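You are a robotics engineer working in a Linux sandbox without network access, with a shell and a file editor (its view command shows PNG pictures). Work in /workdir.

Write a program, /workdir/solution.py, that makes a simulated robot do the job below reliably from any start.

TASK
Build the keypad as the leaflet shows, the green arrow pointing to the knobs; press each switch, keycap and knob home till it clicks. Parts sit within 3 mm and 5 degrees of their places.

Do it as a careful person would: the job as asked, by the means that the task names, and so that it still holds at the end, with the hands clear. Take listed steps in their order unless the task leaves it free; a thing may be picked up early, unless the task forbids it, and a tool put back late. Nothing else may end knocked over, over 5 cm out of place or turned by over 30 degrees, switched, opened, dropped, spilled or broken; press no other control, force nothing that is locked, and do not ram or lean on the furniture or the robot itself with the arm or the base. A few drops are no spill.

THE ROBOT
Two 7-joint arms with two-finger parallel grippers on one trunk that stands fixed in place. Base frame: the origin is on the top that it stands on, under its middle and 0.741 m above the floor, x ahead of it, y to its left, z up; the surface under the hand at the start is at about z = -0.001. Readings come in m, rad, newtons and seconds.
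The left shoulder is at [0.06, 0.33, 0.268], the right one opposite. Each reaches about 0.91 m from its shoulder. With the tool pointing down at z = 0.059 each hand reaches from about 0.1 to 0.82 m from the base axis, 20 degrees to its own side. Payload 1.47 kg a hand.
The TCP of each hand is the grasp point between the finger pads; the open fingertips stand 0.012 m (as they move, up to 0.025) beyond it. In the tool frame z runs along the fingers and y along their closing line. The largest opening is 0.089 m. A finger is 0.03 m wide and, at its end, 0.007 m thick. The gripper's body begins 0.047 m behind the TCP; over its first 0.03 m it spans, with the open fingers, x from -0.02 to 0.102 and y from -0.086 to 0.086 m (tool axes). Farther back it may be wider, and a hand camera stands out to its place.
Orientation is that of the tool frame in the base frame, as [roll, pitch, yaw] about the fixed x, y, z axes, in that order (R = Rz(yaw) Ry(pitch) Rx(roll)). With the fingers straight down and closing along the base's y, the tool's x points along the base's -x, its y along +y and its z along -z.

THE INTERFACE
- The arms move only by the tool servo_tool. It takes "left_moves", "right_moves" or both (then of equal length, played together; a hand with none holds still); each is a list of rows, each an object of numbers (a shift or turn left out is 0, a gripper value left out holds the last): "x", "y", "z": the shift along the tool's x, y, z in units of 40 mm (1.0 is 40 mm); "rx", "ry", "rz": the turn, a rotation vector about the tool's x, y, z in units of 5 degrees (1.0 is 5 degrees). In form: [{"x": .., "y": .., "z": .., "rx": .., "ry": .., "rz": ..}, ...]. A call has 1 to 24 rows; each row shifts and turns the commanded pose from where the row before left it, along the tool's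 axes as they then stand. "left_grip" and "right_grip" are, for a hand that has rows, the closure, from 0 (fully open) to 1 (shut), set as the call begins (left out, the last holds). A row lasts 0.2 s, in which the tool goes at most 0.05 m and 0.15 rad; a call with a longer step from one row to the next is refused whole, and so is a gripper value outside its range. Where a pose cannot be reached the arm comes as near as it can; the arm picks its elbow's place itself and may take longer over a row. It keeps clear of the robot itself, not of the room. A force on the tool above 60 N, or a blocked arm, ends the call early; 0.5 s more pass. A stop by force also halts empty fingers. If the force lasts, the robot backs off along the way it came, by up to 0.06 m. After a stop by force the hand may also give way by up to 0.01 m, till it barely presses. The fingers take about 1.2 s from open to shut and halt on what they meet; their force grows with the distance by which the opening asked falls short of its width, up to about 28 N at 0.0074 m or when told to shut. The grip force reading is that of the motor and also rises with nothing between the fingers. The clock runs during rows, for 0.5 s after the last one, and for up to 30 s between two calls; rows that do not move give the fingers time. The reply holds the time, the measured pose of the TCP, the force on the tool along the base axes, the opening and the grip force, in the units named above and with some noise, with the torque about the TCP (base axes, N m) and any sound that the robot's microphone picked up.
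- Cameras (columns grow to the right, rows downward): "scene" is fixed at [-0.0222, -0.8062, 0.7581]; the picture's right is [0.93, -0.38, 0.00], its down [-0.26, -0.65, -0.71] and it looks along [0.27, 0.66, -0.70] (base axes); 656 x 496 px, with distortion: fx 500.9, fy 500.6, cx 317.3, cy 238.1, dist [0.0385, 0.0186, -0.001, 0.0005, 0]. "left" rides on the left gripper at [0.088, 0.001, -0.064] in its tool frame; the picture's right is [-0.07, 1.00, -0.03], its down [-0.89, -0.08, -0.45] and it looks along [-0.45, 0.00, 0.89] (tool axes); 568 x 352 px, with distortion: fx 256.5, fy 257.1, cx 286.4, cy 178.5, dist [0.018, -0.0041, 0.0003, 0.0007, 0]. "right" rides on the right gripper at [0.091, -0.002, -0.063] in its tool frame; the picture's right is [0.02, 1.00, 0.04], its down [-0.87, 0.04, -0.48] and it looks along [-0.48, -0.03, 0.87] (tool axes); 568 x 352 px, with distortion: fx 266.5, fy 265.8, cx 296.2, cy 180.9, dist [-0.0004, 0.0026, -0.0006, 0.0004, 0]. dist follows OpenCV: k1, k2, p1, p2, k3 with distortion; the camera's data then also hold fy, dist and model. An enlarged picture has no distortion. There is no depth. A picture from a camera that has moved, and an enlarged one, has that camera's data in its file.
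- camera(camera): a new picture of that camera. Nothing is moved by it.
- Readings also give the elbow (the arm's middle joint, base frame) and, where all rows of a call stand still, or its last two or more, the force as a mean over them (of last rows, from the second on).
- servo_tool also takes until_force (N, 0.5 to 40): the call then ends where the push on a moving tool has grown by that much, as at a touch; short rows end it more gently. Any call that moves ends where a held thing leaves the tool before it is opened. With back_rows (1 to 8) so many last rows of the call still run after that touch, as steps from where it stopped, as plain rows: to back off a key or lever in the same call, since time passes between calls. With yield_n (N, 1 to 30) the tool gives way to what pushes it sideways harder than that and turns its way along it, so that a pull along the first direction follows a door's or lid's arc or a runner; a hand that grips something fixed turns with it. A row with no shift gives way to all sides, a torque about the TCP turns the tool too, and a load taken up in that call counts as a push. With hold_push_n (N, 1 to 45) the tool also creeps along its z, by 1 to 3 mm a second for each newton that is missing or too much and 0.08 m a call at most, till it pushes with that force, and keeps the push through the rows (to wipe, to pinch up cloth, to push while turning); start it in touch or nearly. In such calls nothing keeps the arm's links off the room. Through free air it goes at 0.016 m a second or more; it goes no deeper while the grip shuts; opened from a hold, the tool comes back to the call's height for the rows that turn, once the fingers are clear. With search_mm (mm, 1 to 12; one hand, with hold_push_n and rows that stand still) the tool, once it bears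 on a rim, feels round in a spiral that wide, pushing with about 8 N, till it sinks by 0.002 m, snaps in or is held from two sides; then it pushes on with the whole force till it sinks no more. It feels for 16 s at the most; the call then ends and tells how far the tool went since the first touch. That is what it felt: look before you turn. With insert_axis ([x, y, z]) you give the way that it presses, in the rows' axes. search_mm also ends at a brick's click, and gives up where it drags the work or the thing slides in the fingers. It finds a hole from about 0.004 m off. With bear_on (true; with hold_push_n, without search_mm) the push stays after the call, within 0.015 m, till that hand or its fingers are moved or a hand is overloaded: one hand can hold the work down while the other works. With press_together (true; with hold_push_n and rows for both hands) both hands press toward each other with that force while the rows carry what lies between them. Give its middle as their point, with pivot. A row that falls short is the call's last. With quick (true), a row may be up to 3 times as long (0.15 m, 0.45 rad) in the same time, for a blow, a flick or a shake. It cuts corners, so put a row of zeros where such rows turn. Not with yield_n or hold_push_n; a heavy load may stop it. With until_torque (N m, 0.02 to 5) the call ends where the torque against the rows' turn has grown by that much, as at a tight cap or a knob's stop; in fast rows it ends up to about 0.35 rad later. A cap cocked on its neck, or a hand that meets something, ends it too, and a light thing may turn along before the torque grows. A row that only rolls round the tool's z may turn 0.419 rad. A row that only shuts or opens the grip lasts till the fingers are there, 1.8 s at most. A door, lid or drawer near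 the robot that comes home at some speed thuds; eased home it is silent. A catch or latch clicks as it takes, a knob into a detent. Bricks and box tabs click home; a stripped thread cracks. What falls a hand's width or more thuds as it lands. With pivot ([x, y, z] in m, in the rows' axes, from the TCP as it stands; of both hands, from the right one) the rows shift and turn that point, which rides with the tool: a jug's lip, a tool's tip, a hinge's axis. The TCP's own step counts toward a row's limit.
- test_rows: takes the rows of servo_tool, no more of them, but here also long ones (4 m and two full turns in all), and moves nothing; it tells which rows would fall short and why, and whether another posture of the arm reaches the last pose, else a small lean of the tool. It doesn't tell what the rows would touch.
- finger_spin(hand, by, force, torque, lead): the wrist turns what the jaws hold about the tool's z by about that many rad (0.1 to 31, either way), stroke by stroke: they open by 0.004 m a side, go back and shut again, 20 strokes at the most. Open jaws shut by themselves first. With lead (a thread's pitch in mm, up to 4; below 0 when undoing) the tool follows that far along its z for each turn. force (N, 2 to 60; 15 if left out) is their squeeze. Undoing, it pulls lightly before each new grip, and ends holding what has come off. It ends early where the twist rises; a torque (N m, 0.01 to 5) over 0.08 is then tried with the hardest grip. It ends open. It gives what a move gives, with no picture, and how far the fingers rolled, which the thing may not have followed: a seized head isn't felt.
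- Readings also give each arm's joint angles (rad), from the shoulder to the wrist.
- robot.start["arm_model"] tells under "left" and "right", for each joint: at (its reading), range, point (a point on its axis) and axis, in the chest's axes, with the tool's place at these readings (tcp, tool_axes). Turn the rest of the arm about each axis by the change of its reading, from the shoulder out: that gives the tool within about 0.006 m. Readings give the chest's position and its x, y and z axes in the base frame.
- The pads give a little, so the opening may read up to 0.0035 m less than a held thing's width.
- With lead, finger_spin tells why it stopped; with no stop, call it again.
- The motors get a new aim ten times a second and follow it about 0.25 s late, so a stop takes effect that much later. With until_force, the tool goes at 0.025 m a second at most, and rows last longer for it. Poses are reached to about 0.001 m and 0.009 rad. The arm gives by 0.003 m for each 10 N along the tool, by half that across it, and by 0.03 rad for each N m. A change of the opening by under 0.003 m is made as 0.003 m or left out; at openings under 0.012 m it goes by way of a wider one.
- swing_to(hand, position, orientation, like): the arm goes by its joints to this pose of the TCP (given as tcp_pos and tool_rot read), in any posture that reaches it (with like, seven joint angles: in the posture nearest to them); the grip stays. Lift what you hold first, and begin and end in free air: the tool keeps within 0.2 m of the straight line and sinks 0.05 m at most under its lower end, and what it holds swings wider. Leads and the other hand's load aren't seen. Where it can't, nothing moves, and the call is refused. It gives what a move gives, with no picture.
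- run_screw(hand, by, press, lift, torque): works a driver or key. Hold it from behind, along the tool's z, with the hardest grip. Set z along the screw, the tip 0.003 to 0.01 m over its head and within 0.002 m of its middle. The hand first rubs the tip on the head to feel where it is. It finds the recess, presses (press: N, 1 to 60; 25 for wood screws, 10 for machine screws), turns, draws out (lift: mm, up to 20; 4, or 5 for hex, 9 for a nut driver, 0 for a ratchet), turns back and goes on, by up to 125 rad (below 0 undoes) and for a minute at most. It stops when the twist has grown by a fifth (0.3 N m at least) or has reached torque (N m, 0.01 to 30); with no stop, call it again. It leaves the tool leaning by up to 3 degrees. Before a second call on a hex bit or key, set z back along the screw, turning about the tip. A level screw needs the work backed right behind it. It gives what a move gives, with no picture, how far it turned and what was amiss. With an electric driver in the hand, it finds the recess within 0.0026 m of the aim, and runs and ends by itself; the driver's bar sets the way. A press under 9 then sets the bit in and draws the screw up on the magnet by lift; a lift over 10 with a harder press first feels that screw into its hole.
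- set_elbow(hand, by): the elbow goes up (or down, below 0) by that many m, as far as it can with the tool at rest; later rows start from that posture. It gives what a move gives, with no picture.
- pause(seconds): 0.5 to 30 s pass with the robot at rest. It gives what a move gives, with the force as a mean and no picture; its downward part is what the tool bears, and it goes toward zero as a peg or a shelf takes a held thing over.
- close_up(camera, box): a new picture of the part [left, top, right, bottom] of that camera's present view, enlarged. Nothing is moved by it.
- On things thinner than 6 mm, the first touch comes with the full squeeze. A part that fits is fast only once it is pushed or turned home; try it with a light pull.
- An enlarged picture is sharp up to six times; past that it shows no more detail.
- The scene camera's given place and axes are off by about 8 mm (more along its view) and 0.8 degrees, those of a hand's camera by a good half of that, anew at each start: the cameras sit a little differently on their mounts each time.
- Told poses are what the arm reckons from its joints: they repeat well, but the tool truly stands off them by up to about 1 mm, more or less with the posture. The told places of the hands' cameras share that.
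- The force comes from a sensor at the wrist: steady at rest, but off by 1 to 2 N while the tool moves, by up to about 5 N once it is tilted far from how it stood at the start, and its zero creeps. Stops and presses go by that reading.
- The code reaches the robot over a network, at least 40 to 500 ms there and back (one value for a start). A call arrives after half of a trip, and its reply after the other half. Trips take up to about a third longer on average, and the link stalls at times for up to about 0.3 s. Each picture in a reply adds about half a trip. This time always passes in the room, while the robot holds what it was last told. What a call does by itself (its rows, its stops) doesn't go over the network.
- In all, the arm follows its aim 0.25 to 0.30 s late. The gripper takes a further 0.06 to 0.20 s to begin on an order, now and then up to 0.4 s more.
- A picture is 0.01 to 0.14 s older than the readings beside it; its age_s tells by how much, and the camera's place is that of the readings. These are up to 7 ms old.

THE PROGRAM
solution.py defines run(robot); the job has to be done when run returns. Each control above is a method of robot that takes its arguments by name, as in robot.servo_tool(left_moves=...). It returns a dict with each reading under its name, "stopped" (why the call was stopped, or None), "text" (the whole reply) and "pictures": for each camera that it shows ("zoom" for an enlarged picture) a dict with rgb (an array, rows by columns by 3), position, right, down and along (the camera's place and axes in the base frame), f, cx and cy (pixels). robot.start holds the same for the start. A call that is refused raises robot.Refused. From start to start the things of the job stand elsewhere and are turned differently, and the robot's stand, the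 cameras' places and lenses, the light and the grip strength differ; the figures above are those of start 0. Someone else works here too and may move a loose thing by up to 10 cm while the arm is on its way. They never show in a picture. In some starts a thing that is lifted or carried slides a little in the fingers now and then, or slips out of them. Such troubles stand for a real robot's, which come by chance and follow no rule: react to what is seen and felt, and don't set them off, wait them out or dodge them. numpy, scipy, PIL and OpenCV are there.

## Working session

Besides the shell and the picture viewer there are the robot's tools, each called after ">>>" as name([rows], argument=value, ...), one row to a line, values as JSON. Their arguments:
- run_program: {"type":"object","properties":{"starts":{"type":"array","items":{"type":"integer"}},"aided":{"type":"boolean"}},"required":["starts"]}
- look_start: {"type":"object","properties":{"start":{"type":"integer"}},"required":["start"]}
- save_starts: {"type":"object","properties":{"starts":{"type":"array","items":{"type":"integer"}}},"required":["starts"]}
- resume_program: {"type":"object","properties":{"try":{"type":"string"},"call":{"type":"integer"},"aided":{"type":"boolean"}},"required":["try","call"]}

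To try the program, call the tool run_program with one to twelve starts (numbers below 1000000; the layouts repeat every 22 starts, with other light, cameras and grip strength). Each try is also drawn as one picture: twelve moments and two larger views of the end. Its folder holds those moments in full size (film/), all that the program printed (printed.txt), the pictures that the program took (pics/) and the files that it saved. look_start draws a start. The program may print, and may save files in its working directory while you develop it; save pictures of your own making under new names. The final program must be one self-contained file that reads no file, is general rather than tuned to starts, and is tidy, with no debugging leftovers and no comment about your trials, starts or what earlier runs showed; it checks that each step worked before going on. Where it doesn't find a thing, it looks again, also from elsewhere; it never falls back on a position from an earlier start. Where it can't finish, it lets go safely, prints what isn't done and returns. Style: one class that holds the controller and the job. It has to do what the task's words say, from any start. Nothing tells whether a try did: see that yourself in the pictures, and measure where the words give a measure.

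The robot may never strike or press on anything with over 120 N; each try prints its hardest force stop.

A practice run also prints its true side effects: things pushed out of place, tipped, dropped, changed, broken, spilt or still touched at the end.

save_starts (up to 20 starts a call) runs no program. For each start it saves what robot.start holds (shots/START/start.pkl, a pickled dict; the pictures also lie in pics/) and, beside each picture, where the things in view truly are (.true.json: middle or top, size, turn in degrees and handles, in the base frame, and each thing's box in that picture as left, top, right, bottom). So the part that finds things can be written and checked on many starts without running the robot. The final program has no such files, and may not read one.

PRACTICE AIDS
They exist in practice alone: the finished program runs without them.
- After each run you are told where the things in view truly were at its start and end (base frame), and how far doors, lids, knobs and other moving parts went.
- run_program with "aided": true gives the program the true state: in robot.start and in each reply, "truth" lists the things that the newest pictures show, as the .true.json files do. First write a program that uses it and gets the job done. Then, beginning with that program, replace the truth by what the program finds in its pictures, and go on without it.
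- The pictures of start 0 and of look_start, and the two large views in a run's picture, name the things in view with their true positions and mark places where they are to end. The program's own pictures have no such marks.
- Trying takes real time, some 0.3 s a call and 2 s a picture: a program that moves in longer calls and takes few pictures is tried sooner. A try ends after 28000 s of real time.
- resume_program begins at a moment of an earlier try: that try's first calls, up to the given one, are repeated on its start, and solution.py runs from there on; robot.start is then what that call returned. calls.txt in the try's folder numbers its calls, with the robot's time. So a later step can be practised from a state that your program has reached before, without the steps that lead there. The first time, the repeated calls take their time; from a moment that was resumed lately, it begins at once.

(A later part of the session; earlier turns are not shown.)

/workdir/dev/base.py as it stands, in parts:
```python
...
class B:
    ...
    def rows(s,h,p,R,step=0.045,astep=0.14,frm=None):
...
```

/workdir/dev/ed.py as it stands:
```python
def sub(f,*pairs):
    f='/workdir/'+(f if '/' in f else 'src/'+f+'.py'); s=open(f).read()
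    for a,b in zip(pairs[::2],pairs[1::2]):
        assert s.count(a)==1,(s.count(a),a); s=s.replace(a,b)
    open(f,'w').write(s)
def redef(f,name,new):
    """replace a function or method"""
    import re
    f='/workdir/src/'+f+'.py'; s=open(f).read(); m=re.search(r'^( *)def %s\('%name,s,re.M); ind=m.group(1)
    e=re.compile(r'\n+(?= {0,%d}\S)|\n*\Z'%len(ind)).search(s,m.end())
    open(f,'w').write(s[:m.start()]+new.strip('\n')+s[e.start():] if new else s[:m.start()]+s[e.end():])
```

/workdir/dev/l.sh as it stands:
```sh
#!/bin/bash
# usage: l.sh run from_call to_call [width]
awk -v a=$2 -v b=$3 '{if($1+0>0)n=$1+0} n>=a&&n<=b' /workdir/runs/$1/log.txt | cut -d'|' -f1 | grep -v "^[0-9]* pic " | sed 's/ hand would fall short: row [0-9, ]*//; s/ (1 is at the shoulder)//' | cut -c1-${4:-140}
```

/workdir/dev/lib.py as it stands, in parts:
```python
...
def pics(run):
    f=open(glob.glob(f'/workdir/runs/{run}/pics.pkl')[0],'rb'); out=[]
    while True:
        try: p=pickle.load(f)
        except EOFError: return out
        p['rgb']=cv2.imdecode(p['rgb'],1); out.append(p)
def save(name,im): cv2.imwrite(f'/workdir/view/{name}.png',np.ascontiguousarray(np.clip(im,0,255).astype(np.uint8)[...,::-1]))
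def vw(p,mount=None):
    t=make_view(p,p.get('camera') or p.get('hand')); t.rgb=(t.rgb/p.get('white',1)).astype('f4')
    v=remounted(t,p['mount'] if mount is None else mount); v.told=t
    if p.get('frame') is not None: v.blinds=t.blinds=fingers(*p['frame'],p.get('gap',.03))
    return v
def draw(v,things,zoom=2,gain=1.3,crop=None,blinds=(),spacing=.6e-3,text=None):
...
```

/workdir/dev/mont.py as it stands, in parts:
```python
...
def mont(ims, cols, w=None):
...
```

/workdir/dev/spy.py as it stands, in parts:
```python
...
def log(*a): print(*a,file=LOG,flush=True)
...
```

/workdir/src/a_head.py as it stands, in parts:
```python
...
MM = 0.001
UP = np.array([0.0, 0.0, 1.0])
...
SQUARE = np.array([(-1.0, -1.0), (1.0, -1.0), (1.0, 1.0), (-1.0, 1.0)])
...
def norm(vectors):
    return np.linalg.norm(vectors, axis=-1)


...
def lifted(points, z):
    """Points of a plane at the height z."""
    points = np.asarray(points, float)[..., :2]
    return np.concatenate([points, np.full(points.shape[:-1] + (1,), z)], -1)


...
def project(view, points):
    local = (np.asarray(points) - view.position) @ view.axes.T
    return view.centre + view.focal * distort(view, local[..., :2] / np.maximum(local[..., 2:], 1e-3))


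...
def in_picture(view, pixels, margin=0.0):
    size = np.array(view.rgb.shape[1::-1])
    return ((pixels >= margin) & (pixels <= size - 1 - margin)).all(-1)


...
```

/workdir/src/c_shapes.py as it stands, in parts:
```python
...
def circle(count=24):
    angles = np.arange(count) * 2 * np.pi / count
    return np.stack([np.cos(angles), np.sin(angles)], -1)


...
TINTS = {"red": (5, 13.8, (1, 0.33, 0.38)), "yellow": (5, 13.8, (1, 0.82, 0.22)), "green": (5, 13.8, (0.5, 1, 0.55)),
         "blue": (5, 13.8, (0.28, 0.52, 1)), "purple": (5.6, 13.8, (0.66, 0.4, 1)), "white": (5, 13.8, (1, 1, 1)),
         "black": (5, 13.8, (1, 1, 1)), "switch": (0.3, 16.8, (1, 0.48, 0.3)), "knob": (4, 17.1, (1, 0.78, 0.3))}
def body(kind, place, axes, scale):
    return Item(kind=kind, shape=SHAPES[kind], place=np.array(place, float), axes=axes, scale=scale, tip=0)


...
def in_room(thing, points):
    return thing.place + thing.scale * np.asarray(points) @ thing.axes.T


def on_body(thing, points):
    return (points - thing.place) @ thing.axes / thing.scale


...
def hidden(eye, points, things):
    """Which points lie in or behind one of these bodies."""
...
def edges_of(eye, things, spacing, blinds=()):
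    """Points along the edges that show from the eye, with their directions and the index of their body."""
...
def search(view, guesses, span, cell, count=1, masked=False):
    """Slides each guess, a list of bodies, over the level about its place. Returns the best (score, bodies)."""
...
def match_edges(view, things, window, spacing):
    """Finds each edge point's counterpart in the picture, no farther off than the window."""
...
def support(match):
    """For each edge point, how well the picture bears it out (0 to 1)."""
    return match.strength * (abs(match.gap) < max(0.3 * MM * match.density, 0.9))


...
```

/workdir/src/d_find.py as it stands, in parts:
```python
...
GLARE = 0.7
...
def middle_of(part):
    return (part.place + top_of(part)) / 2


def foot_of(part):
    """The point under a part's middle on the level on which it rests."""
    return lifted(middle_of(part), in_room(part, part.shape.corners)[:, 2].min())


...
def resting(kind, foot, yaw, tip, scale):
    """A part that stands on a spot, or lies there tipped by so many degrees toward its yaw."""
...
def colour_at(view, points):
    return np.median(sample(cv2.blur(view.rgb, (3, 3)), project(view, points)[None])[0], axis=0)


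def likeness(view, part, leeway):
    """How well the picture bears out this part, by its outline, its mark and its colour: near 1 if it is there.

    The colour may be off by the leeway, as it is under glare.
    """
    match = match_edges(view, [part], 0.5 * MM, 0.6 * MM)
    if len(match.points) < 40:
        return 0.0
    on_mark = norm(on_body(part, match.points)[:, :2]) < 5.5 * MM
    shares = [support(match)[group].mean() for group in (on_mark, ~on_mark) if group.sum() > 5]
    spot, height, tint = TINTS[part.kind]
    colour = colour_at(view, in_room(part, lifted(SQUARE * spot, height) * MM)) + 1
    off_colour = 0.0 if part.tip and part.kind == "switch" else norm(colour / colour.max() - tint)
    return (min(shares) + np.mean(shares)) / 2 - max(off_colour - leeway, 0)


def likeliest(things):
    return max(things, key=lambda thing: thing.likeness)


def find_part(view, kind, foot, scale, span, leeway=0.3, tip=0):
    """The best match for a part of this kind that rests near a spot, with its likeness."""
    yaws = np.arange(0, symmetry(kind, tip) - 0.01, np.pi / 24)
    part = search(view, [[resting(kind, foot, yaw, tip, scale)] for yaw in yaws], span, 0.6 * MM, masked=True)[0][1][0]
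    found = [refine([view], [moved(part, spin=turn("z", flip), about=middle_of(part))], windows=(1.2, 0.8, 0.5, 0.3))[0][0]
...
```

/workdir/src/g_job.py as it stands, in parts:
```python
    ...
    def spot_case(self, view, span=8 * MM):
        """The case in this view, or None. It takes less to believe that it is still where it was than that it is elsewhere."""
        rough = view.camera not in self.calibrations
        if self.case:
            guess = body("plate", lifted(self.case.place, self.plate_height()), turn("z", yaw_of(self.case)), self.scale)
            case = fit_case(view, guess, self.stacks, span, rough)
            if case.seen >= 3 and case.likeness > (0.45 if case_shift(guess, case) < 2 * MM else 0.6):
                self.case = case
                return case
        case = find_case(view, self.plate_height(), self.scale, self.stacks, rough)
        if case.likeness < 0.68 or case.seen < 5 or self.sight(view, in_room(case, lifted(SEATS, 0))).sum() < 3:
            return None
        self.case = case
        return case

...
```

```bash
cd /workdir && dev/l.sh 023_start40 50 168 170 | grep -E "find_part switch.*like 0.[789]|SEEK|STEP|PARTS" | grep -v tip | head -30; echo ...; dev/l.sh 023_start40 318 455 230 | grep -v -E "pic |fit_case|^[0-9]+ (survey|settle|push_home|press|line_up|let_go|travel/park)|tip .* like 0.[3-6]" | awk 'NR<75'
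```

```text
STEP 0 switch n 57 cpu 16
SEEK {'switch': 7, 'red': 1, 'yellow': 1, 'green': 1, 'blue': 1, 'purple': 1, 'white': 1, 'black': 1, 'knob': 2}
  # find_part switch [175.4 380.0 -8.6] yaw 85.1 like 0.73
  # find_part switch [123.3 206.2 -8.6] yaw -2.2 like 0.75
  # find_part switch [382.1 285.0 -8.6] yaw -4.2 like 0.90
  # find_part switch [281.0 157.8 -8.6] yaw 25.7 like 0.87
  # find_part switch [389.4 151.0 -8.6] yaw 55.4 like 0.93
  # find_part switch [198.5 484.5 -8.6] yaw 2.0 like 0.83
  # find_part switch [183.2 309.8 -8.6] yaw 21.8 like 0.74
  # seek_parts PARTS missing {}
  # find_part switch [389.4 151.6 -8.6] yaw 55.4 like 0.91
STEP 1 switch n 138 cpu 62
  # find_part switch [281.0 158.3 -8.6] yaw 25.6 like 0.91
STEP 2 switch n 161 cpu 63
  # find_part switch [381.4 286.1 -8.6] yaw 85.8 like 0.93
...
319 build/get_clear r t455 [348.2 233.5 63.1 61.2 -0.1] F -0.5 -0.3 0.2 g20.9 
STEP 3 switch n 319 cpu 111
SEEK {'switch': 1}
  # find_part switch [347.4 233.0 -8.6] yaw 61.0 like 0.93
  # seek_parts PARTS missing {}
  # travel FAILED right 183.2 309.8 -0.2 21.8 0.0
325 fetch/travel r t466 [129.7 206.0 67.8 -2.3 -19.6] F -0.1 -0.3 -0.2 g20.9 
  # find_part switch [122.1 205.8 -8.6] yaw -2.3 like 0.90
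327 pick/feel r t471 [112.3 206.8 4.4 -2.3 -20.3] F -0.2 0.0 0.2 g20.9 
328 pick/set_opening r t472 [112.4 206.8 4.4 -2.3 -20.3] F -0.4 -0.4 0.0 g13.6 
329 pick/rise r t474 [129.2 206.3 68.1 -2.3 -20.3] F -0.3 -0.5 -0.1 g13.6 
334 insert/travel r t484 [87.6 56.1 68.9 61.8 -20.4] F 0.2 -0.4 0.4 g13.6 
  # find_held switch d[-0.6 0.1 1.1] r[-0.2 1.8 -0.1] like 0.86
  # find_held switch d[-0.3 -0.3 0.6] r[-0.2 -0.5 -0.1] like 0.82
  # push_home PRESS True r switch t-20 -0.4 0.0 8.7 > 0.7 0.3 1.2 push3  > 0.5 0.2 -0.4
STEP 4 switch n 348 cpu 114
352 fetch/travel l t509 [342.1 224.5 68.5 -119.0 20.0] F -0.5 -0.1 0.2 g22.4 
  # find_part switch [346.8 232.6 -8.6] yaw 61.1 like 0.95
354 pick/feel l t513 [343.3 224.5 5.2 -119.0 19.9] F -0.4 -0.1 -0.1 g22.4 
355 pick/set_opening l t515 [342.6 225.0 5.2 -119.0 19.9] F -0.5 0.1 -0.2 g13.2 
356 pick/rise l t517 [342.6 225.1 68.2 -119.0 19.9] F -0.4 -0.1 0.0 g13.2 
361 insert/travel l t526 [106.5 55.0 69.6 151.4 20.1] F -0.3 0.0 -0.2 g13.2 
  # find_held switch d[-1.2 -0.2 1.2] r[-0.3 1.0 0.0] like 0.89
  # find_held switch d[-1.0 -0.0 0.5] r[-0.2 1.4 -0.0] like 0.91
  # push_home PRESS True l switch t20 -0.4 0.1 8.6 > -0.2 -0.0 0.6 push3  > -0.3 -0.4 -0.5
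STEP 5 switch n 375 cpu 115
  # travel FAILED right 174.4 306.3 5.0 21.8 -20.0
380 fetch/travel r t557 [191.6 288.2 68.9 111.7 19.8] F -0.5 -0.4 0.3 g22.0 
  # find_part switch [183.2 309.1 -8.6] yaw 21.9 like 0.93
  # find_part switch [184.2 306.3 5.1] yaw 110.0 tip 139 like 0.75
382 pick/feel r t562 [179.9 319.6 4.1 111.8 20.4] F -0.6 -0.6 0.1 g22.0 
384 pick/set_opening r t564 [179.6 317.7 4.9 111.8 20.4] F -0.5 -0.3 0.1 g13.6 
385 pick/rise r t566 [191.6 286.5 69.0 111.8 20.4] F -0.5 -0.1 0.3 g13.6 
387 insert/travel r t569 [128.9 44.3 69.2 151.3 20.3] F -0.5 -0.2 0.1 g13.6 
  # find_held switch d[-1.1 -0.2 1.1] r[-0.3 0.9 0.1] like 0.83
  # find_held switch d[-0.5 -0.1 0.6] r[-0.3 1.7 0.1] like 0.83
  # push_home PRESS True r switch t20 0.0 0.2 7.9 > 0.5 -0.4 0.4 push3  > 0.2 -0.6 -0.8
STEP 6 switch n 398 cpu 117
400 fetch/travel l t587 [223.4 376.3 71.1 -5.0 -30.1] F -0.2 -0.2 -0.3 g22.0 
  # find_part switch [173.1 381.0 -8.6] yaw 84.8 like 0.92
402 pick/feel l t593 [161.6 381.5 0.6 -5.0 -30.2] F -0.3 0.0 -0.2 g22.0 
403 pick/set_opening l t594 [162.2 381.7 0.2 -5.0 -29.8] F -0.3 -0.2 -0.1 g15.2 
404 pick/rise l t596 [224.9 376.2 70.8 -5.1 -29.7] F 0.0 -0.3 -0.2 g0.0 stopped in row 6 (left hand): the held thing left the tool; the commanded pose is now the measured one 
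SETBACK move a part slipped out of the left hand
STEP 6 switch n 404 cpu 118
SEEK {'switch': 1}
  # find_part switch [114.0 395.4 -8.6] yaw 13.6 like 0.53
  # find_part switch [173.7 83.7 15.0] yaw 62.1 like 0.54
  # find_part switch [113.0 394.6 -8.6] yaw 13.0 like 0.85
  # seek_parts PARTS missing {}
445 fetch/travel l t641 [171.3 407.9 75.4 -166.9 52.1] F -0.7 0.0 -0.4 g20.9 
446 fetch/travel l t643 [171.0 407.9 75.5 -166.9 52.1] F -0.6 -0.2 -0.6 g20.9 ELBOW 0.044 [0.173, 0.1951, 0.508] [0.145, 0.2701, 0.5469] 
  # find_part switch [113.1 394.0 -8.6] yaw 13.1 like 0.82
  # find_part switch [117.5 395.2 5.1] yaw -166.7 tip 139 like 0.73
448 pick/feel l t647 [128.0 398.2 31.7 -166.9 52.1] F -0.4 -0.1 -0.5 g20.9 left hand out of reach, approached as far as the arm can: row 14 (row 14: the arm would meet the robot's body; short by 0.005 m and 0.0 rad) 
SETBACK move the left hand was short of its aim
450 build/get_clear l t649 [170.9 408.6 74.8 -166.8 52.1] F -0.6 0.0 -0.7 g20.9 
STEP 6 switch n 450 cpu 138
SEEK {'switch': 1}
  # find_part switch [112.9 393.9 -8.6] yaw 13.1 like 0.82
  # find_part switch [117.3 395.0 5.1] yaw -166.5 tip 139 like 0.72
  # seek_parts PARTS missing {}
  # travel FAILED left 115.2 384.1 5.3 -76.9 52.0
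  # travel FAILED left 114.2 388.0 5.3 -76.9 52.0
453 test fetch/travel left(row 3: the arm would meet the robot's body; short by 0.032 m and 0.0 rad; no clear posture reaches the last pose from here)
454 test fetch/travel left(row 3: the arm would meet the robot's body; short by 0.032 m and 0.0 rad; no clear posture reaches the last pose from here)
455 test fetch/travel left(row 3: the arm would meet the robot's body; short by 0.032 m and 0.0 rad; no clear posture reaches the last pose from here)
  # travel FAILED left 107.0 392.5 5.3 -166.9 52.0
DRAG switch [112.9 393.9 -8.6] yaw 13.1
SETBACK drag_clear a part is out of reach
STEP 6 switch n 455 cpu 139
```

View /workdir/runs/023_start40/film.png

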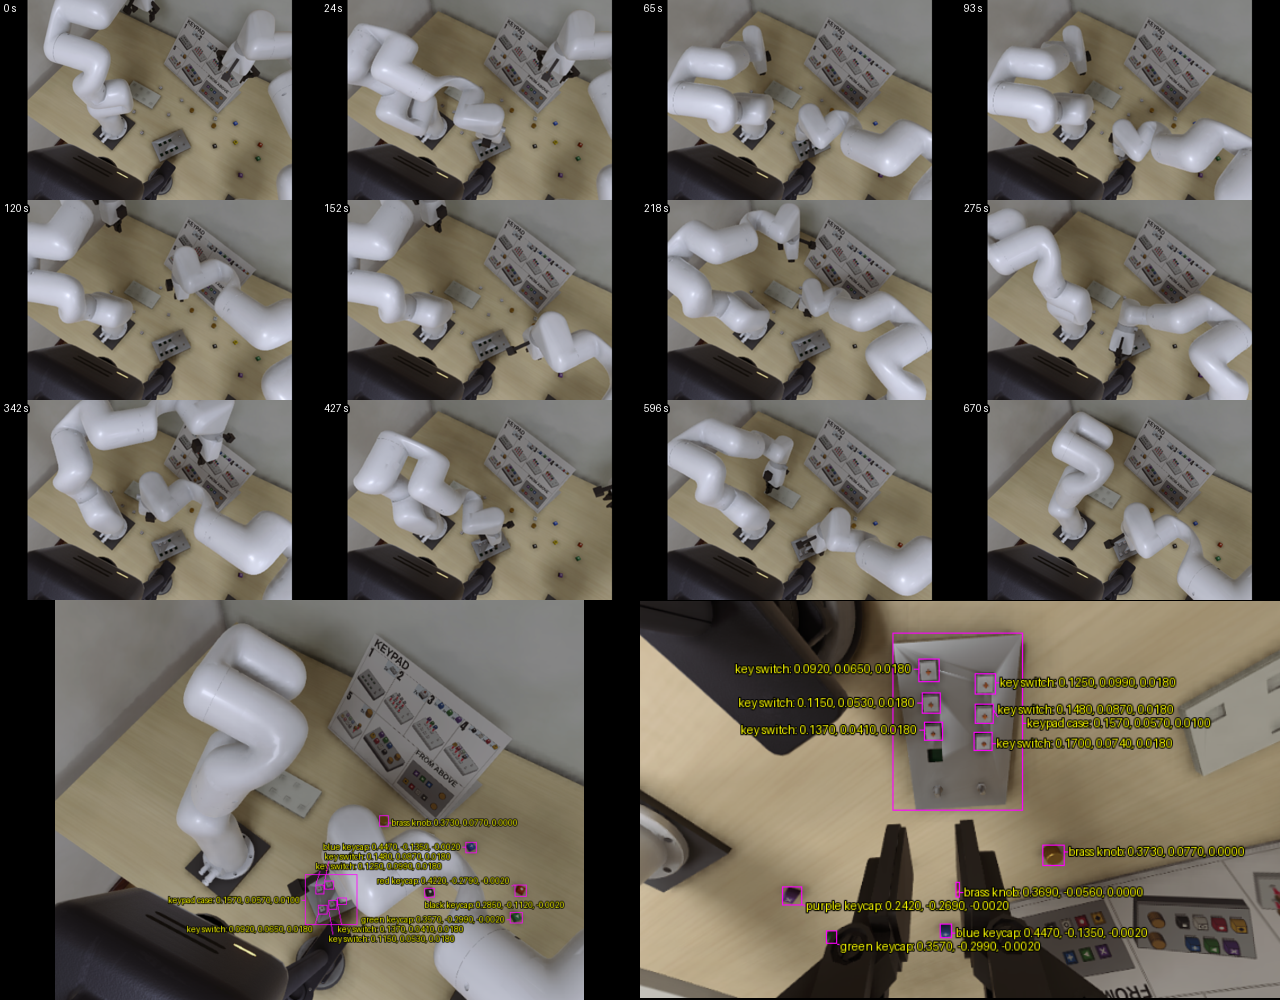

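```bash
cd /workdir && dev/l.sh 023_start108 314 377 190 | grep -v -E "fit_case|tip .* like 0.[3-6]" | awk 'NR<60'; grep -h "touch_plate/feel" runs/023*/log.txt | cut -c1-120
```

```text
315 fetch/travel r t457 [172.1 209.7 63.9 -51.7 0.0] F 0.3 0.1 0.0 g24.8 
  # find_part purple [172.1 210.5 -7.5] yaw 38.0 like 0.96
317 pick/feel r t462 [172.7 209.6 -6.1 -52.1 0.0] F 0.2 0.0 0.3 g24.8 
318 pick/set_opening r t464 [172.7 209.7 -5.8 -52.1 0.0] F 0.3 0.0 0.6 g17.2 
319 pick/rise r t465 [172.1 209.0 64.8 -52.1 0.0] F -0.1 0.1 0.1 g17.2 
321 insert/travel r t469 [514.4 26.9 64.8 17.6 0.3] F 0.0 0.2 0.2 g17.2 
  # find_held purple d[-0.7 -0.3 0.7] r[-0.1 0.6 -0.3] like 0.98
324 line_up/feel r t472 [513.9 25.8 29.4 18.0 0.2] F 0.2 0.0 0.3 g17.2 
  # find_held purple d[-0.8 0.6 0.5] r[-0.1 0.6 0.2] like 0.97
327 push_home/shift r t475 [514.2 25.8 26.7 17.9 0.2] F 0.1 -0.2 0.5 g17.2 TOUCH 
328 insert/push_home r t492 [514.0 26.0 24.8 16.8 -0.1] F -6.7 -4.6 10.5 g17.2 went: [-0.0002, 0.0004, -0.0015] 
329 push_home/shift r t493 [514.0 25.7 24.8 17.4 -0.2] F -1.5 -0.1 2.8 g17.2 
330 press/shift r t494 [514.0 25.7 24.7 17.4 0.1] F -2.6 -0.5 6.7 g17.2 
331 press/shift r t496 [514.0 25.8 24.6 17.4 0.3] F -3.6 -1.4 11.1 g17.2 
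332 press/shift r t497 [514.0 25.8 24.4 17.3 0.6] F -4.0 -2.9 15.3 g17.2 
333 press/shift r t498 [513.8 25.8 24.4 17.3 0.6] F -4.4 -2.2 18.0 g17.2 
334 press/shift r t500 [513.7 25.8 24.2 17.4 1.0] F -4.0 -2.1 22.0 g17.2 
335 press/shift r t501 [513.7 25.9 24.3 17.2 0.2] F -8.7 -6.6 16.9 g17.2 
  # push_home PRESS False r purple t0 0.0 -0.0 7.7 > 0.1 -0.1 3.1 SEARCHED push6 NOCLICK > -0.1 0.1 2.6
336 fit/insert r t502 [514.0 25.7 24.3 18.0 0.2] F -4.2 -3.2 8.2 g17.2 
  # find_held purple d[0.6 -0.4 -0.3] r[-0.3 0.8 -0.2] like 0.87
339 line_up/feel r t504 [513.9 25.6 24.6 18.0 -0.3] F 1.2 1.6 -1.8 g17.2 
  # find_held purple d[0.9 -0.0 -0.9] r[-0.1 1.1 -0.2] like 0.87
342 line_up/feel r t507 [512.8 24.0 24.9 17.8 -0.5] F -2.4 -2.5 0.1 g17.2 TOUCH 
  # find_held purple d[-2.2 0.1 1.5] r[-0.4 0.0 -0.1] like 0.84
345 line_up/feel r t509 [512.9 24.2 24.9 17.4 -0.1] F -3.2 -2.3 -0.3 g17.2 TOUCH 
  # find_held purple d[-2.3 0.0 2.1] r[0.0 -0.4 0.3] like 0.78
348 line_up/feel r t511 [512.9 24.2 25.0 17.4 -0.3] F -3.3 -2.8 0.0 g17.2 TOUCH 
349 insert/rise r t512 [513.3 25.3 64.8 17.4 0.1] F 0.4 0.3 -9.4 g17.2 
PUTDOWN right
351 put_down/travel r t517 [471.2 147.4 63.8 106.7 0.0] F 0.3 0.3 0.3 g17.2 heard: thud 
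353 fit/put_down r t518 [470.9 147.5 64.5 107.2 -0.1] F 0.0 0.5 0.3 g17.2 
354 put_down/feel r t523 [469.9 147.6 -5.9 107.2 0.3] F 0.4 0.3 0.4 g17.2 TOUCH 
355 put_down/shift r t524 [469.9 147.8 -5.1 107.2 0.3] F 0.3 0.5 -0.3 g17.2 
356 let_go/set_opening r t526 [469.9 147.8 -5.1 107.2 0.3] F 0.3 0.6 -0.2 g23.6 
357 let_go/rise r t528 [469.3 148.1 64.7 107.2 0.4] F -0.1 0.4 0.3 g23.6 
SETBACK fit the purple did not go in
STEP 2 purple n 357 cpu 58
SEEK {'purple': 1}
  # find_part purple [470.9 146.5 -7.5] yaw 17.5 like 0.98
  # seek_parts PARTS missing {}
362 travel/park r t533 [562.2 -195.4 164.3 15.0 -0.1] F 0.0 0.3 0.0 g23.6 
364 fetch/travel l t539 [470.2 145.6 64.6 107.4 0.0] F -0.2 -0.2 -0.3 g23.6 
  # find_part purple [470.8 147.4 -7.5] yaw 17.7 like 0.98
366 pick/feel l t543 [470.9 147.8 -5.5 107.9 0.1] F -0.1 -0.1 0.2 g23.6 
367 pick/set_opening l t545 [471.0 147.9 -5.5 107.9 0.1] F -0.2 -0.3 0.1 g17.2 
368 pick/rise l t546 [470.6 147.7 64.7 107.8 0.0] F -0.1 -0.5 0.2 g17.2 
370 insert/travel l t552 [480.0 194.8 103.2 -38.3 4.3] F 0.4 -0.6 0.0 g17.2 
371 insert/travel l t556 [511.6 23.8 63.9 -162.7 -0.2] F 0.1 -0.5 0.1 g17.2 
  # find_held purple d[-0.6 0.0 0.8] r[-0.0 0.5 -0.1] like 0.98
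375 survey/travel l t562 [365.4 91.2 193.2 -155.6 0.1] F 0.0 -0.7 0.1 g17.2 
SETBACK fit the case has moved
STEP 2 purple n 376 cpu 63
33 touch_plate/feel l t46 [554.8 60.7 15.2 107.4 0.0] F -0.5 0.1 0.5 g0.0 TOUCH | q [0.922, 0.621, -0.475, 1.831, 0.389,
59 touch_plate/feel r t84 [554.3 60.4 15.1 -117.1 0.1] F -0.4 -0.5 1.1 g0.0 TOUCH | q [0.974, 0.808, -0.403, 1.484, 0.36
27 touch_plate/feel r t48 [232.4 -101.4 14.9 -177.1 -0.3] F -0.3 -0.1 1.1 g0.0 TOUCH | q [1.597, -0.243, -0.77, 2.89, -0
53 touch_plate/feel l t91 [184.8 -104.0 14.4 48.1 -0.1] F -0.1 0.9 0.1 g0.0 TOUCH | q [1.267, 0.272, 0.023, 2.316, -0.00
28 touch_plate/feel l t38 [135.2 29.6 18.2 69.5 0.0] F -0.1 -0.2 0.2 g0.0 TOUCH | q [0.461, -0.195, 0.941, 2.812, 0.346,
53 touch_plate/feel r t72 [114.9 74.3 18.4 -65.2 -0.1] F 0.5 0.0 1.0 g0.0 TOUCH | q [1.403, 0.15, 0.031, 2.477, -0.007, 
30 touch_plate/feel r t40 [270.1 -59.4 19.3 -91.0 0.0] F 0.1 0.2 0.0 g0.0 stopped in row 11 (right hand): the force on t
56 touch_plate/feel l t74 [270.3 -61.0 19.1 88.9 0.0] F 0.2 0.4 0.6 g0.0 TOUCH | q [1.138, 0.241, -0.058, 2.346, 0.019, 
28 touch_plate/feel r t46 [301.6 -33.3 20.0 -102.2 0.0] F 0.2 0.3 0.1 g0.0 TOUCH | q [0.857, 0.08, 0.03, 2.566, -0.002, 
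54 touch_plate/feel l t88 [300.6 -33.4 20.1 77.7 -0.2] F -0.1 0.3 0.6 g0.0 TOUCH | q [0.976, 0.216, 0.009, 2.377, 0.0, 0
25 touch_plate/feel r t35 [341.0 -140.4 17.9 -100.0 -0.3] F 0.2 -0.1 0.4 g0.0 TOUCH | q [0.525, -0.035, 0.066, 2.723, 0.
51 touch_plate/feel l t69 [368.1 -178.0 17.7 80.1 0.1] F 0.3 0.3 0.6 g0.0 TOUCH | q [1.286, 0.67, -0.307, 1.688, 0.257, 
25 touch_plate/feel r t37 [329.9 -43.3 19.1 -96.9 0.1] F 0.0 0.2 0.5 g0.0 TOUCH | q [0.808, 0.112, 0.009, 2.529, -0.014,
51 touch_plate/feel l t78 [329.8 -44.2 19.2 83.1 0.2] F 0.1 0.4 0.7 g0.0 TOUCH | q [1.007, 0.286, -0.059, 2.274, 0.026, 
27 touch_plate/feel r t36 [219.6 8.3 16.3 -83.7 -0.1] F 0.0 0.2 0.1 g0.0 TOUCH | q [0.944, 0.068, 0.182, 2.599, -0.023, 
52 touch_plate/feel l t69 [225.5 -40.5 15.9 51.4 0.0] F -0.1 0.6 0.8 g0.0 TOUCH | q [0.894, 0.157, 0.25, 2.484, -0.077, 
27 touch_plate/feel r t39 [347.1 -93.6 14.9 -78.5 -0.1] F 0.0 0.1 0.2 g0.0 TOUCH | q [0.695, 0.066, -0.005, 2.606, 0.003
52 touch_plate/feel l t76 [385.6 -118.7 15.0 101.4 0.0] F 0.1 0.0 0.4 g0.0 TOUCH | q [1.208, 0.557, -0.288, 1.883, 0.227
29 touch_plate/feel l t47 [183.6 40.4 14.9 151.9 -0.2] F -0.1 -0.1 -0.2 g0.0 TOUCH | q [1.815, -0.117, -0.682, 2.798, -0
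56 touch_plate/feel r t93 [115.1 77.9 14.8 -73.3 0.3] F 0.0 -0.2 0.7 g0.0 TOUCH | q [1.059, 0.185, 0.367, 2.457, -0.14, 
29 touch_plate/feel r t50 [226.2 -91.9 14.5 -163.4 0.0] F -0.1 -0.3 0.7 g0.0 TOUCH | q [1.616, -0.213, -0.731, 2.873, -0
55 touch_plate/feel l t98 [226.4 -92.4 13.8 61.7 0.1] F -0.5 0.2 0.6 g0.0 TOUCH | q [1.229, 0.281, -0.031, 2.304, 0.016,
32 touch_plate/feel l t66 [180.4 73.6 21.3 80.2 0.0] F -0.1 0.3 1.0 g0.0 TOUCH | q [0.775, -0.241, 0.412, 2.904, 0.206, 
57 touch_plate/feel r t104 [180.3 73.3 20.9 -145.2 0.1] F -0.3 0.3 0.7 g0.0 TOUCH | q [1.248, 0.178, 0.033, 2.428, -0.01
```

```bash
cd /workdir && grep -n -B8 "DRAG black" runs/023_start27/log.txt | cut -c1-150 | head -20; grep -E "find_part black|pic .*(pick|take_stock)" runs/023_start27/log.txt | grep -B1 -E "black.*like 0.(6[6-9]|[7-9])" | grep -v "^--" | cut -c1-100 | head -50
```

```text
142-  # find_part switch [138.4 250.8 -8.1] yaw 80.3 like 0.88
143-92 pic seek_parts/take_stock 
144-  # find_part switch [250.6 226.6 -8.1] yaw 12.2 like 0.91
145-  # find_part switch [251.4 223.0 5.1] yaw 102.2 tip 139 like 0.71
146-93 pic seek_parts/take_stock 
147-94 pic seek_parts/take_stock 
148-  # find_part switch [250.6 279.9 -8.1] yaw 57.5 like 0.82
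149-  # seek_parts PARTS missing {}
150:DRAG black [349.2 135.0 1.2] yaw -136.9 tip 101
  # find_part black [149.4 -58.1 1.2] yaw -87.3 tip 101 like 0.56
  # find_part black [150.1 -66.0 4.8] yaw 3.3 tip 180 like 0.87
83 pic seek_parts/take_stock 
  # find_part black [349.2 135.0 1.2] yaw -136.9 tip 101 like 0.69
137 pic seek_parts/take_stock 
  # find_part black [168.4 -65.5 4.8] yaw 3.2 tip 180 like 0.96
179 pic seek_parts/take_stock 
  # find_part black [206.6 51.9 1.2] yaw -146.6 tip 101 like 0.67
198 pic seek_parts/take_stock 
  # find_part black [282.8 21.6 1.2] yaw -55.9 tip 101 like 0.66
228 pic seek_parts/take_stock 
  # find_part black [308.7 -56.2 -8.1] yaw 3.2 like 0.78
  # find_part black [303.6 -49.0 1.2] yaw -86.7 tip 101 like 0.72
  # find_part black [307.1 -57.2 4.8] yaw 3.1 tip 180 like 0.85
  # find_part black [308.7 -56.2 -8.1] yaw 3.2 like 0.78
  # find_part black [290.2 -49.7 1.2] yaw -86.9 tip 101 like 0.83
  # find_part black [307.1 -57.2 4.8] yaw 3.1 tip 180 like 0.85
229 pic seek_parts/take_stock 
  # find_part black [317.6 -130.6 1.2] yaw -176.9 tip 101 like 0.88
  # find_part black [311.4 -134.6 4.8] yaw 3.1 tip 180 like 0.86
244 pic seek_parts/take_stock 
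  # find_part black [230.6 -11.4 1.2] yaw 123.8 tip 101 like 0.68
267 pic seek_parts/take_stock 
  # find_part black [259.7 -157.7 1.2] yaw 92.8 tip 101 like 0.90
  # find_part black [262.8 -154.3 4.8] yaw 2.7 tip 180 like 0.86
283 pic seek_parts/take_stock 
  # find_part black [218.0 -56.7 1.2] yaw -86.2 tip 101 like 0.85
300 pic seek_parts/take_stock 
  # find_part black [178.5 171.0 1.2] yaw -55.9 tip 101 like 0.71
322 pic seek_parts/take_stock 
  # find_part black [286.3 -153.4 1.2] yaw 93.2 tip 101 like 0.96
  # find_part black [303.0 -152.5 1.2] yaw 93.0 tip 101 like 0.71
323 pic seek_parts/take_stock 
  # find_part black [231.1 -11.3 1.2] yaw 124.2 tip 101 like 0.75
  # find_part black [158.2 -85.6 -8.1] yaw -0.9 like 0.59
  # find_part black [150.2 -84.3 1.2] yaw 3.1 tip 101 like 0.79
358 pic seek_parts/take_stock 
  # find_part black [152.1 -67.3 4.8] yaw 17.4 tip 180 like 0.73
402 pic seek_parts/take_stock 
  # find_part black [156.0 -78.0 -8.1] yaw 2.9 like 0.79
  # find_part black [149.6 -85.6 1.2] yaw 3.1 tip 101 like 0.88
404 pic seek_parts/take_stock 
  # find_part black [304.4 -71.9 -8.1] yaw 2.8 like 0.87
  # find_part black [311.6 -68.7 1.2] yaw -177.2 tip 101 like 0.78
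405 pic seek_parts/take_stock 
  # find_part black [136.8 142.8 1.2] yaw -55.8 tip 101 like 0.71
466 pic seek_parts/take_stock 
  # find_part black [195.7 55.4 1.2] yaw -56.0 tip 101 like 0.66
477 pic seek_parts/take_stock 
  # find_part black [154.4 -65.5 -8.1] yaw 3.2 like 0.73
```

```bash
cd /workdir && cat > /tmp/v.py <<'E'
exec(open('dev/lib.py').read())
ims=[]
def show(run,items):
    P={p['n']:p for p in pics(run)}
    for n,kind,pl,yaw,tip in items:
        p=P[n]; v=vw(p); b=resting(kind,np.array([0,0,p['table']]),np.radians(yaw),tip,p['scale']); b.place=np.array(pl)/1000
        ims.append(draw(v,[b],zoom=1,crop=330,text='%d %s %d'%(n,kind,tip)))
show('023_start27',[(83,'black',(349.2,135,1.2),-136.9,101),(179,'black',(206.6,51.9,1.2),-146.6,101),(198,'black',(282.8,21.6,1.2),-55.9,101),(244,'black',(230.6,-11.4,1.2),123.8,101),(300,'black',(178.5,171,1.2),-55.9,101),(323,'black',(231.1,-11.3,1.2),124.2,101),(405,'black',(136.8,142.8,1.2),-55.8,101)])
show('023_start40',[(173,'switch',(60.5,52.1,5.1),151.4,139)])
save('a',mont(ims,4,330))
E
python /tmp/v.py
```

```text
(no output)
```

View /workdir/view/a.png

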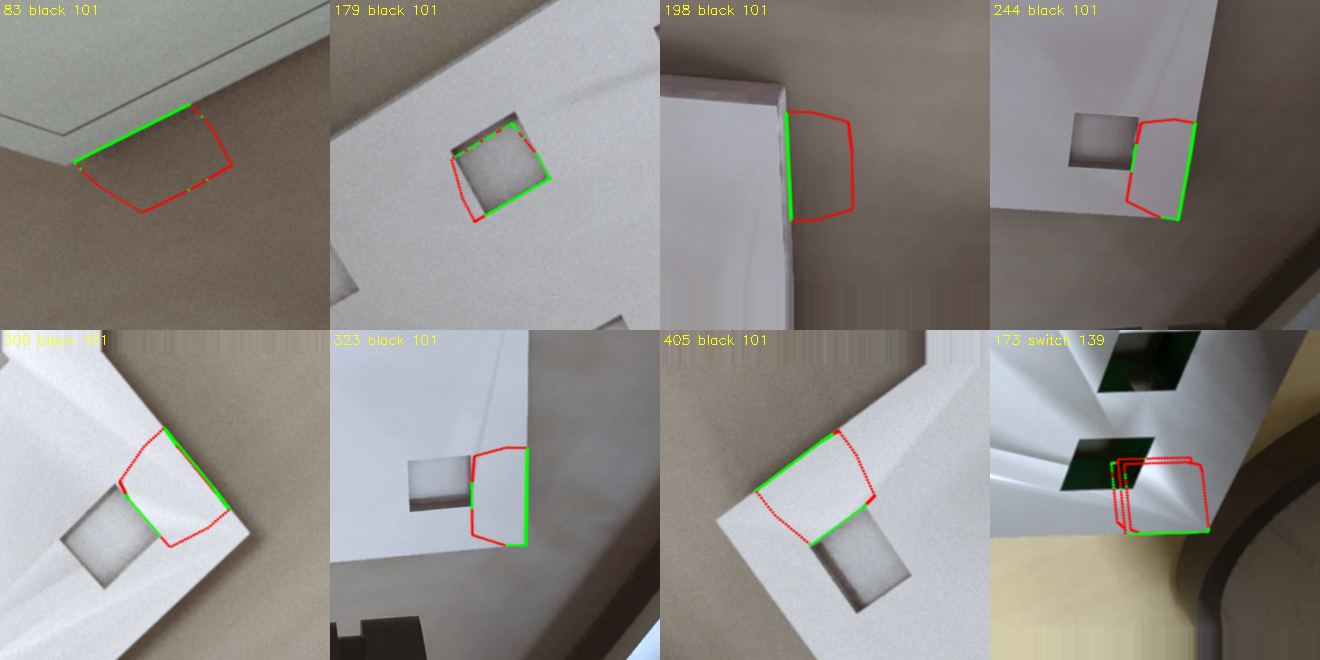

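```bash
cd /workdir && cat > /tmp/v.py <<'E'
import glob,re
for f in sorted(glob.glob('runs/0[12]*/log.txt')):
    L=open(f).read().split('\n')
    for i,l in enumerate(L):
        if 'left the tool' in l:
            h=l.split()[2]; prev=next(x for x in L[i-1::-1] if re.match(r'\d+ \S+ %s t'%h,x))
            k=next((k for k in range(i,len(L)) if 'PARTS missing {}' in L[k]),None)
            c=[x for x in L[k-8:k] if 'find_part' in x] if k else []
            c=max(c,key=lambda x:float(x.split()[-1])-.1*('tip' in x)) if c else ''
            P=lambda x:re.search(r'\[.*?\]',x).group()
            print(f.split('/')[1],l.split()[1],re.search(r'row \d+',l).group(),P(prev),P(l),'thud' in l,c[14:])
E
python /tmp/v.py
cat > dev/t_like.py <<'E'
exec(open('dev/lib.py').read())
# collect (picture, winner) pairs of the census and of the close looks
out=[]
for d in sorted(glob.glob('runs/0[12]*/log.txt')):
    run=d.split('/')[1]
    if run<'017' or run[:3] in('021','022'): continue
    try: P={p['n']:p for p in pics(run)}
    except Exception: continue
    n=None; rows=[]
    for l in open(d):
        m=re.match(r'(\d+) pic (\S+)',l)
        if m: n,who=int(m[1]),m[2]
        m=re.match(r'  # find_part (\w+) \[(.*?)\] yaw (\S+)(?: tip (\d+))? like (\S+)',l)
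        if m and float(m[5])>.6 and ('take_stock' in who or 'pick' in who): rows.append((n,who,m[1],np.array(m[2].split(),float)/1000,float(m[3]),int(m[4] or 0),float(m[5])))
    for r in rows:
        if any(o[0]==r[0] and norm(o[3]-r[3])<.025 and o[6]-.1*(o[5]>0)>r[6]-.1*(r[5]>0) for o in rows): continue
        p=dict(P[r[0]]); p['rgb']=cv2.imencode('.jpg',p['rgb'],[1,98])[1]; p.pop('truth',0)
        out.append((run,r,p))
pickle.dump(out,open('dev/like.pkl','wb')); print(len(out),Counter((r[2],r[5]) for _,r,_ in out))
E
python dev/t_like.py
```

```text
017_start66 pick/rise row 4 [470.4 214.3 7.1 -155.9 -0.2] [470.5 214.2 63.0 -156.0 0.0] False 
1107 Counter({('switch', 0): 471, ('knob', 0): 114, ('blue', 0): 69, ('black', 0): 66, ('red', 0): 59, ('purple', 0): 58, ('white', 0): 55, ('green', 0): 54, ('yellow', 0): 53, ('switch', 103): 24, ('black', 101): 22, ('knob', 90): 11, ('switch', 139): 8, ('white', 101): 7, ('black', 180): 7, ('red', 101): 6, ('white', 180): 6, ('red', 180): 4, ('switch', 78): 4, ('purple', 101): 3, ('knob', 180): 2, ('purple', 180): 2, ('blue', 180): 1, ('yellow', 101): 1})Traceback (most recent call last):
  File "/tmp/v.py", line 6, in <module>
    h=l.split()[2]; prev=next(x for x in L[i-1::-1] if re.match(r'\d+ \S+ %s t'%h,x))
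                         ~~~~^^^^^^^^^^^^^^^^^^^^^^^^^^^^^^^^^^^^^^^^^^^^^^^^^^^^^^^^
StopIteration
```

```bash
cd /workdir && sed -i "s/if 'left the tool' in l:/if 'left the tool' in l and l[0].isdigit():/" /tmp/v.py && python /tmp/v.py
python - <<'E'
exec(open('/workdir/dev/ed.py').read())
redef('d_find','likeness','''
def likeness(view, part, leeway):
    """How well the picture bears out this part, by its outline, its mark and its colour: near 1 if it is there.

    Edges that cover each other in the picture count as one. The colour may be off by the leeway, as under glare.
    """
    match = match_edges(view, [part], 0.5 * MM, 0.6 * MM)
    if len(match.points) < 40:
        return 0.0
    pixels = project(view, match.points)
    weights = 1 / np.maximum(1 - cdist(pixels, pixels) / (MM * match.density), 0).sum(1)
    on_mark = norm(on_body(part, match.points)[:, :2]) < 5.5 * MM
    shares = [np.average(support(match)[group], weights=weights[group]) for group in (on_mark, ~on_mark) if group.sum() > 5]
    spot, height, tint = TINTS[part.kind]
    colour = colour_at(view, in_room(part, lifted(SQUARE * spot, height) * MM)) + 1
    off_colour = 0.0 if part.tip and part.kind == "switch" else norm(colour / colour.max() - tint)
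    return (min(shares) + np.mean(shares)) / 2 - max(off_colour - leeway, 0)


def share_shown(view, part):
    """How much of a part's outline lies in the picture and behind no blind."""
    points = edges_of(view.position, [part], MM).points
    return (in_picture(view, project(view, points)) & ~hidden(view.position, points, view.blinds)).mean()
''')
E
cat > /tmp/w.py <<'E'
exec(open('dev/lib.py').read())
D=pickle.load(open('dev/like.pkl','rb')); R=[]
for run,(n,who,kind,pl,yaw,tip,like),p in D:
    p=dict(p,rgb=cv2.imdecode(p['rgb'],1)); v=vw(p)
    b=resting(kind,np.zeros(3),np.radians(yaw),tip,p['scale']); b.place=pl
    if foot_of(b)[2]<p['table']+.002 and 'stock' in who: v.blinds=v.blinds+[body('case',p['case'][0]-.0002*UP,p['case'][1],p['scale'])]
    spot,height,_=TINTS[kind]; c=colour_at(v,in_room(b,lifted(SQUARE*spot,height)*MM)); ring=colour_at(v,middle_of(b)+lifted(circle()*.019,0))
    R.append(Item(run=run,n=n,who=who,b=b,v=v,old=like,new=likeness(v,b,.3 if 'stock' in who else GLARE),shown=share_shown(v,b),ratio=c.mean()/ring.mean(),c=c.mean()))
S=[r for r in R if not r.b.tip]
print('standing',np.percentile([r.new-r.old for r in S],[0,1,10,50,90,100]),'shown',np.percentile([r.shown for r in S],[0,1,2,5,10]))
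for k in('black','white'):
    print(k,sorted(round(float(r.ratio),2) for r in S if r.b.kind==k))
F=sorted([r for r in R if r.b.tip and r.shown>.7 or r.b.kind=='black' and r.ratio>1 and r.shown>.7],key=lambda r:-r.new)
print(len(F))
save('a',mont([draw(r.v,[r.b],zoom=.5,crop=150,text='%s%d %.2f %.1f'%(r.b.kind[:3],r.b.tip,r.new,r.ratio)) for r in F[:90]],10,150))
E
python /tmp/w.py
```

```text
017_start66 pick/rise row 4 [470.4 214.3 7.1 -155.9 -0.2] [470.5 214.2 63.0 -156.0 0.0] False 
017_start78 insert/travel row 6 [122.9 -143.7 63.5 -175.3 0.1] [165.0 -132.5 64.3 -142.7 0.4] False 
020_start36 pick/rise row 5 [268.2 342.7 4.8 32.2 -0.2] [267.1 343.0 68.2 32.2 -0.2] False switch [273.6 343.8 -3.9] yaw 33.2 like 0.96
020_start37 insert/travel row 7 [346.8 160.5 65.2 70.7 0.3] [304.1 55.3 65.0 25.3 0.7] False switch [352.0 119.8 2.3] yaw -68.6 tip 103 like 0.73
023_start36 insert/travel row 3 [241.6 110.2 68.4 28.8 -0.1] [259.8 64.0 67.3 13.9 -2.6] False switch [223.4 105.3 -4.0] yaw 24.3 like 0.88
023_start37 pick/rise row 5 [348.2 159.4 0.9 160.0 0.1] [347.7 159.5 65.4 160.0 0.1] False switch [343.7 159.4 -6.8] yaw 69.6 like 0.89
023_start37 pick/rise row 5 [365.3 -401.4 -5.3 73.1 0.1] [364.9 -401.3 65.8 73.2 0.1] False red [363.2 -405.5 -6.8] yaw 61.5 like 0.96
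023_start40 insert/travel row 7 [381.8 286.2 63.7 -3.8 0.2] [203.5 128.3 62.7 -26.1 0.8] False switch [60.5 52.1 5.1] yaw 151.4 tip 139 like 0.90
023_start40 pick/rise row 6 [162.2 381.7 0.2 -5.0 -29.8] [224.9 376.2 70.8 -5.1 -29.7] False switch [113.0 394.6 -8.6] yaw 13.0 like 0.85
023_start41 insert/travel row 9 [367.4 340.6 62.6 8.8 0.0] [246.9 -24.9 62.6 -40.8 2.9] False switch [276.7 59.1 -9.2] yaw 60.3 like 0.91
023_start41 insert/travel row 5 [239.6 -361.7 62.6 -151.3 0.0] [277.6 -268.4 63.0 -178.8 -0.5] False red [235.6 -320.3 4.0] yaw 14.9 tip 180 like 0.76
standing [-0.106 -0.063 -0.033 -0.005  0.013  0.083] shown [0.223 0.433 0.947 1.    1.   ]
black [0.22, 0.25, 0.26, 0.26, 0.26, 0.26, 0.26, 0.26, 0.27, 0.27, 0.27, 0.32, 0.32, 0.32, 0.33, 0.33, 0.33, 0.33, 0.33, 0.33, 0.33, 0.33, 0.34, 0.34, 0.34, 0.35, 0.35, 0.35, 0.35, 0.35, 0.36, 0.36, 0.37, 0.37, 0.37, 0.37, 0.37, 0.41, 0.41, 0.41, 0.42, 0.42, 0.42, 0.43, 0.43, 0.47, 0.56, 0.56, 0.57, 0.99, 1.01, 1.02, 1.04, 1.13, 1.13, 1.13, 1.18, 1.19, 1.21, 1.22, 1.22, 1.24, 1.27, 1.33, 1.5, 1.68]
white [1.13, 1.14, 1.15, 1.15, 1.17, 1.18, 1.18, 1.18, 1.19, 1.2, 1.21, 1.21, 1.21, 1.22, 1.22, 1.23, 1.24, 1.25, 1.27, 1.27, 1.3, 1.3, 1.31, 1.32, 1.34, 1.34, 1.35, 1.35, 1.36, 1.37, 1.37, 1.38, 1.39, 1.39, 1.39, 1.4, 1.41, 1.45, 1.48, 1.49, 1.49, 1.5, 1.51, 1.51, 1.52, 1.53, 1.55, 1.55, 1.57, 1.57, 1.57, 1.62, 1.66, 1.68, 1.7]
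91
```

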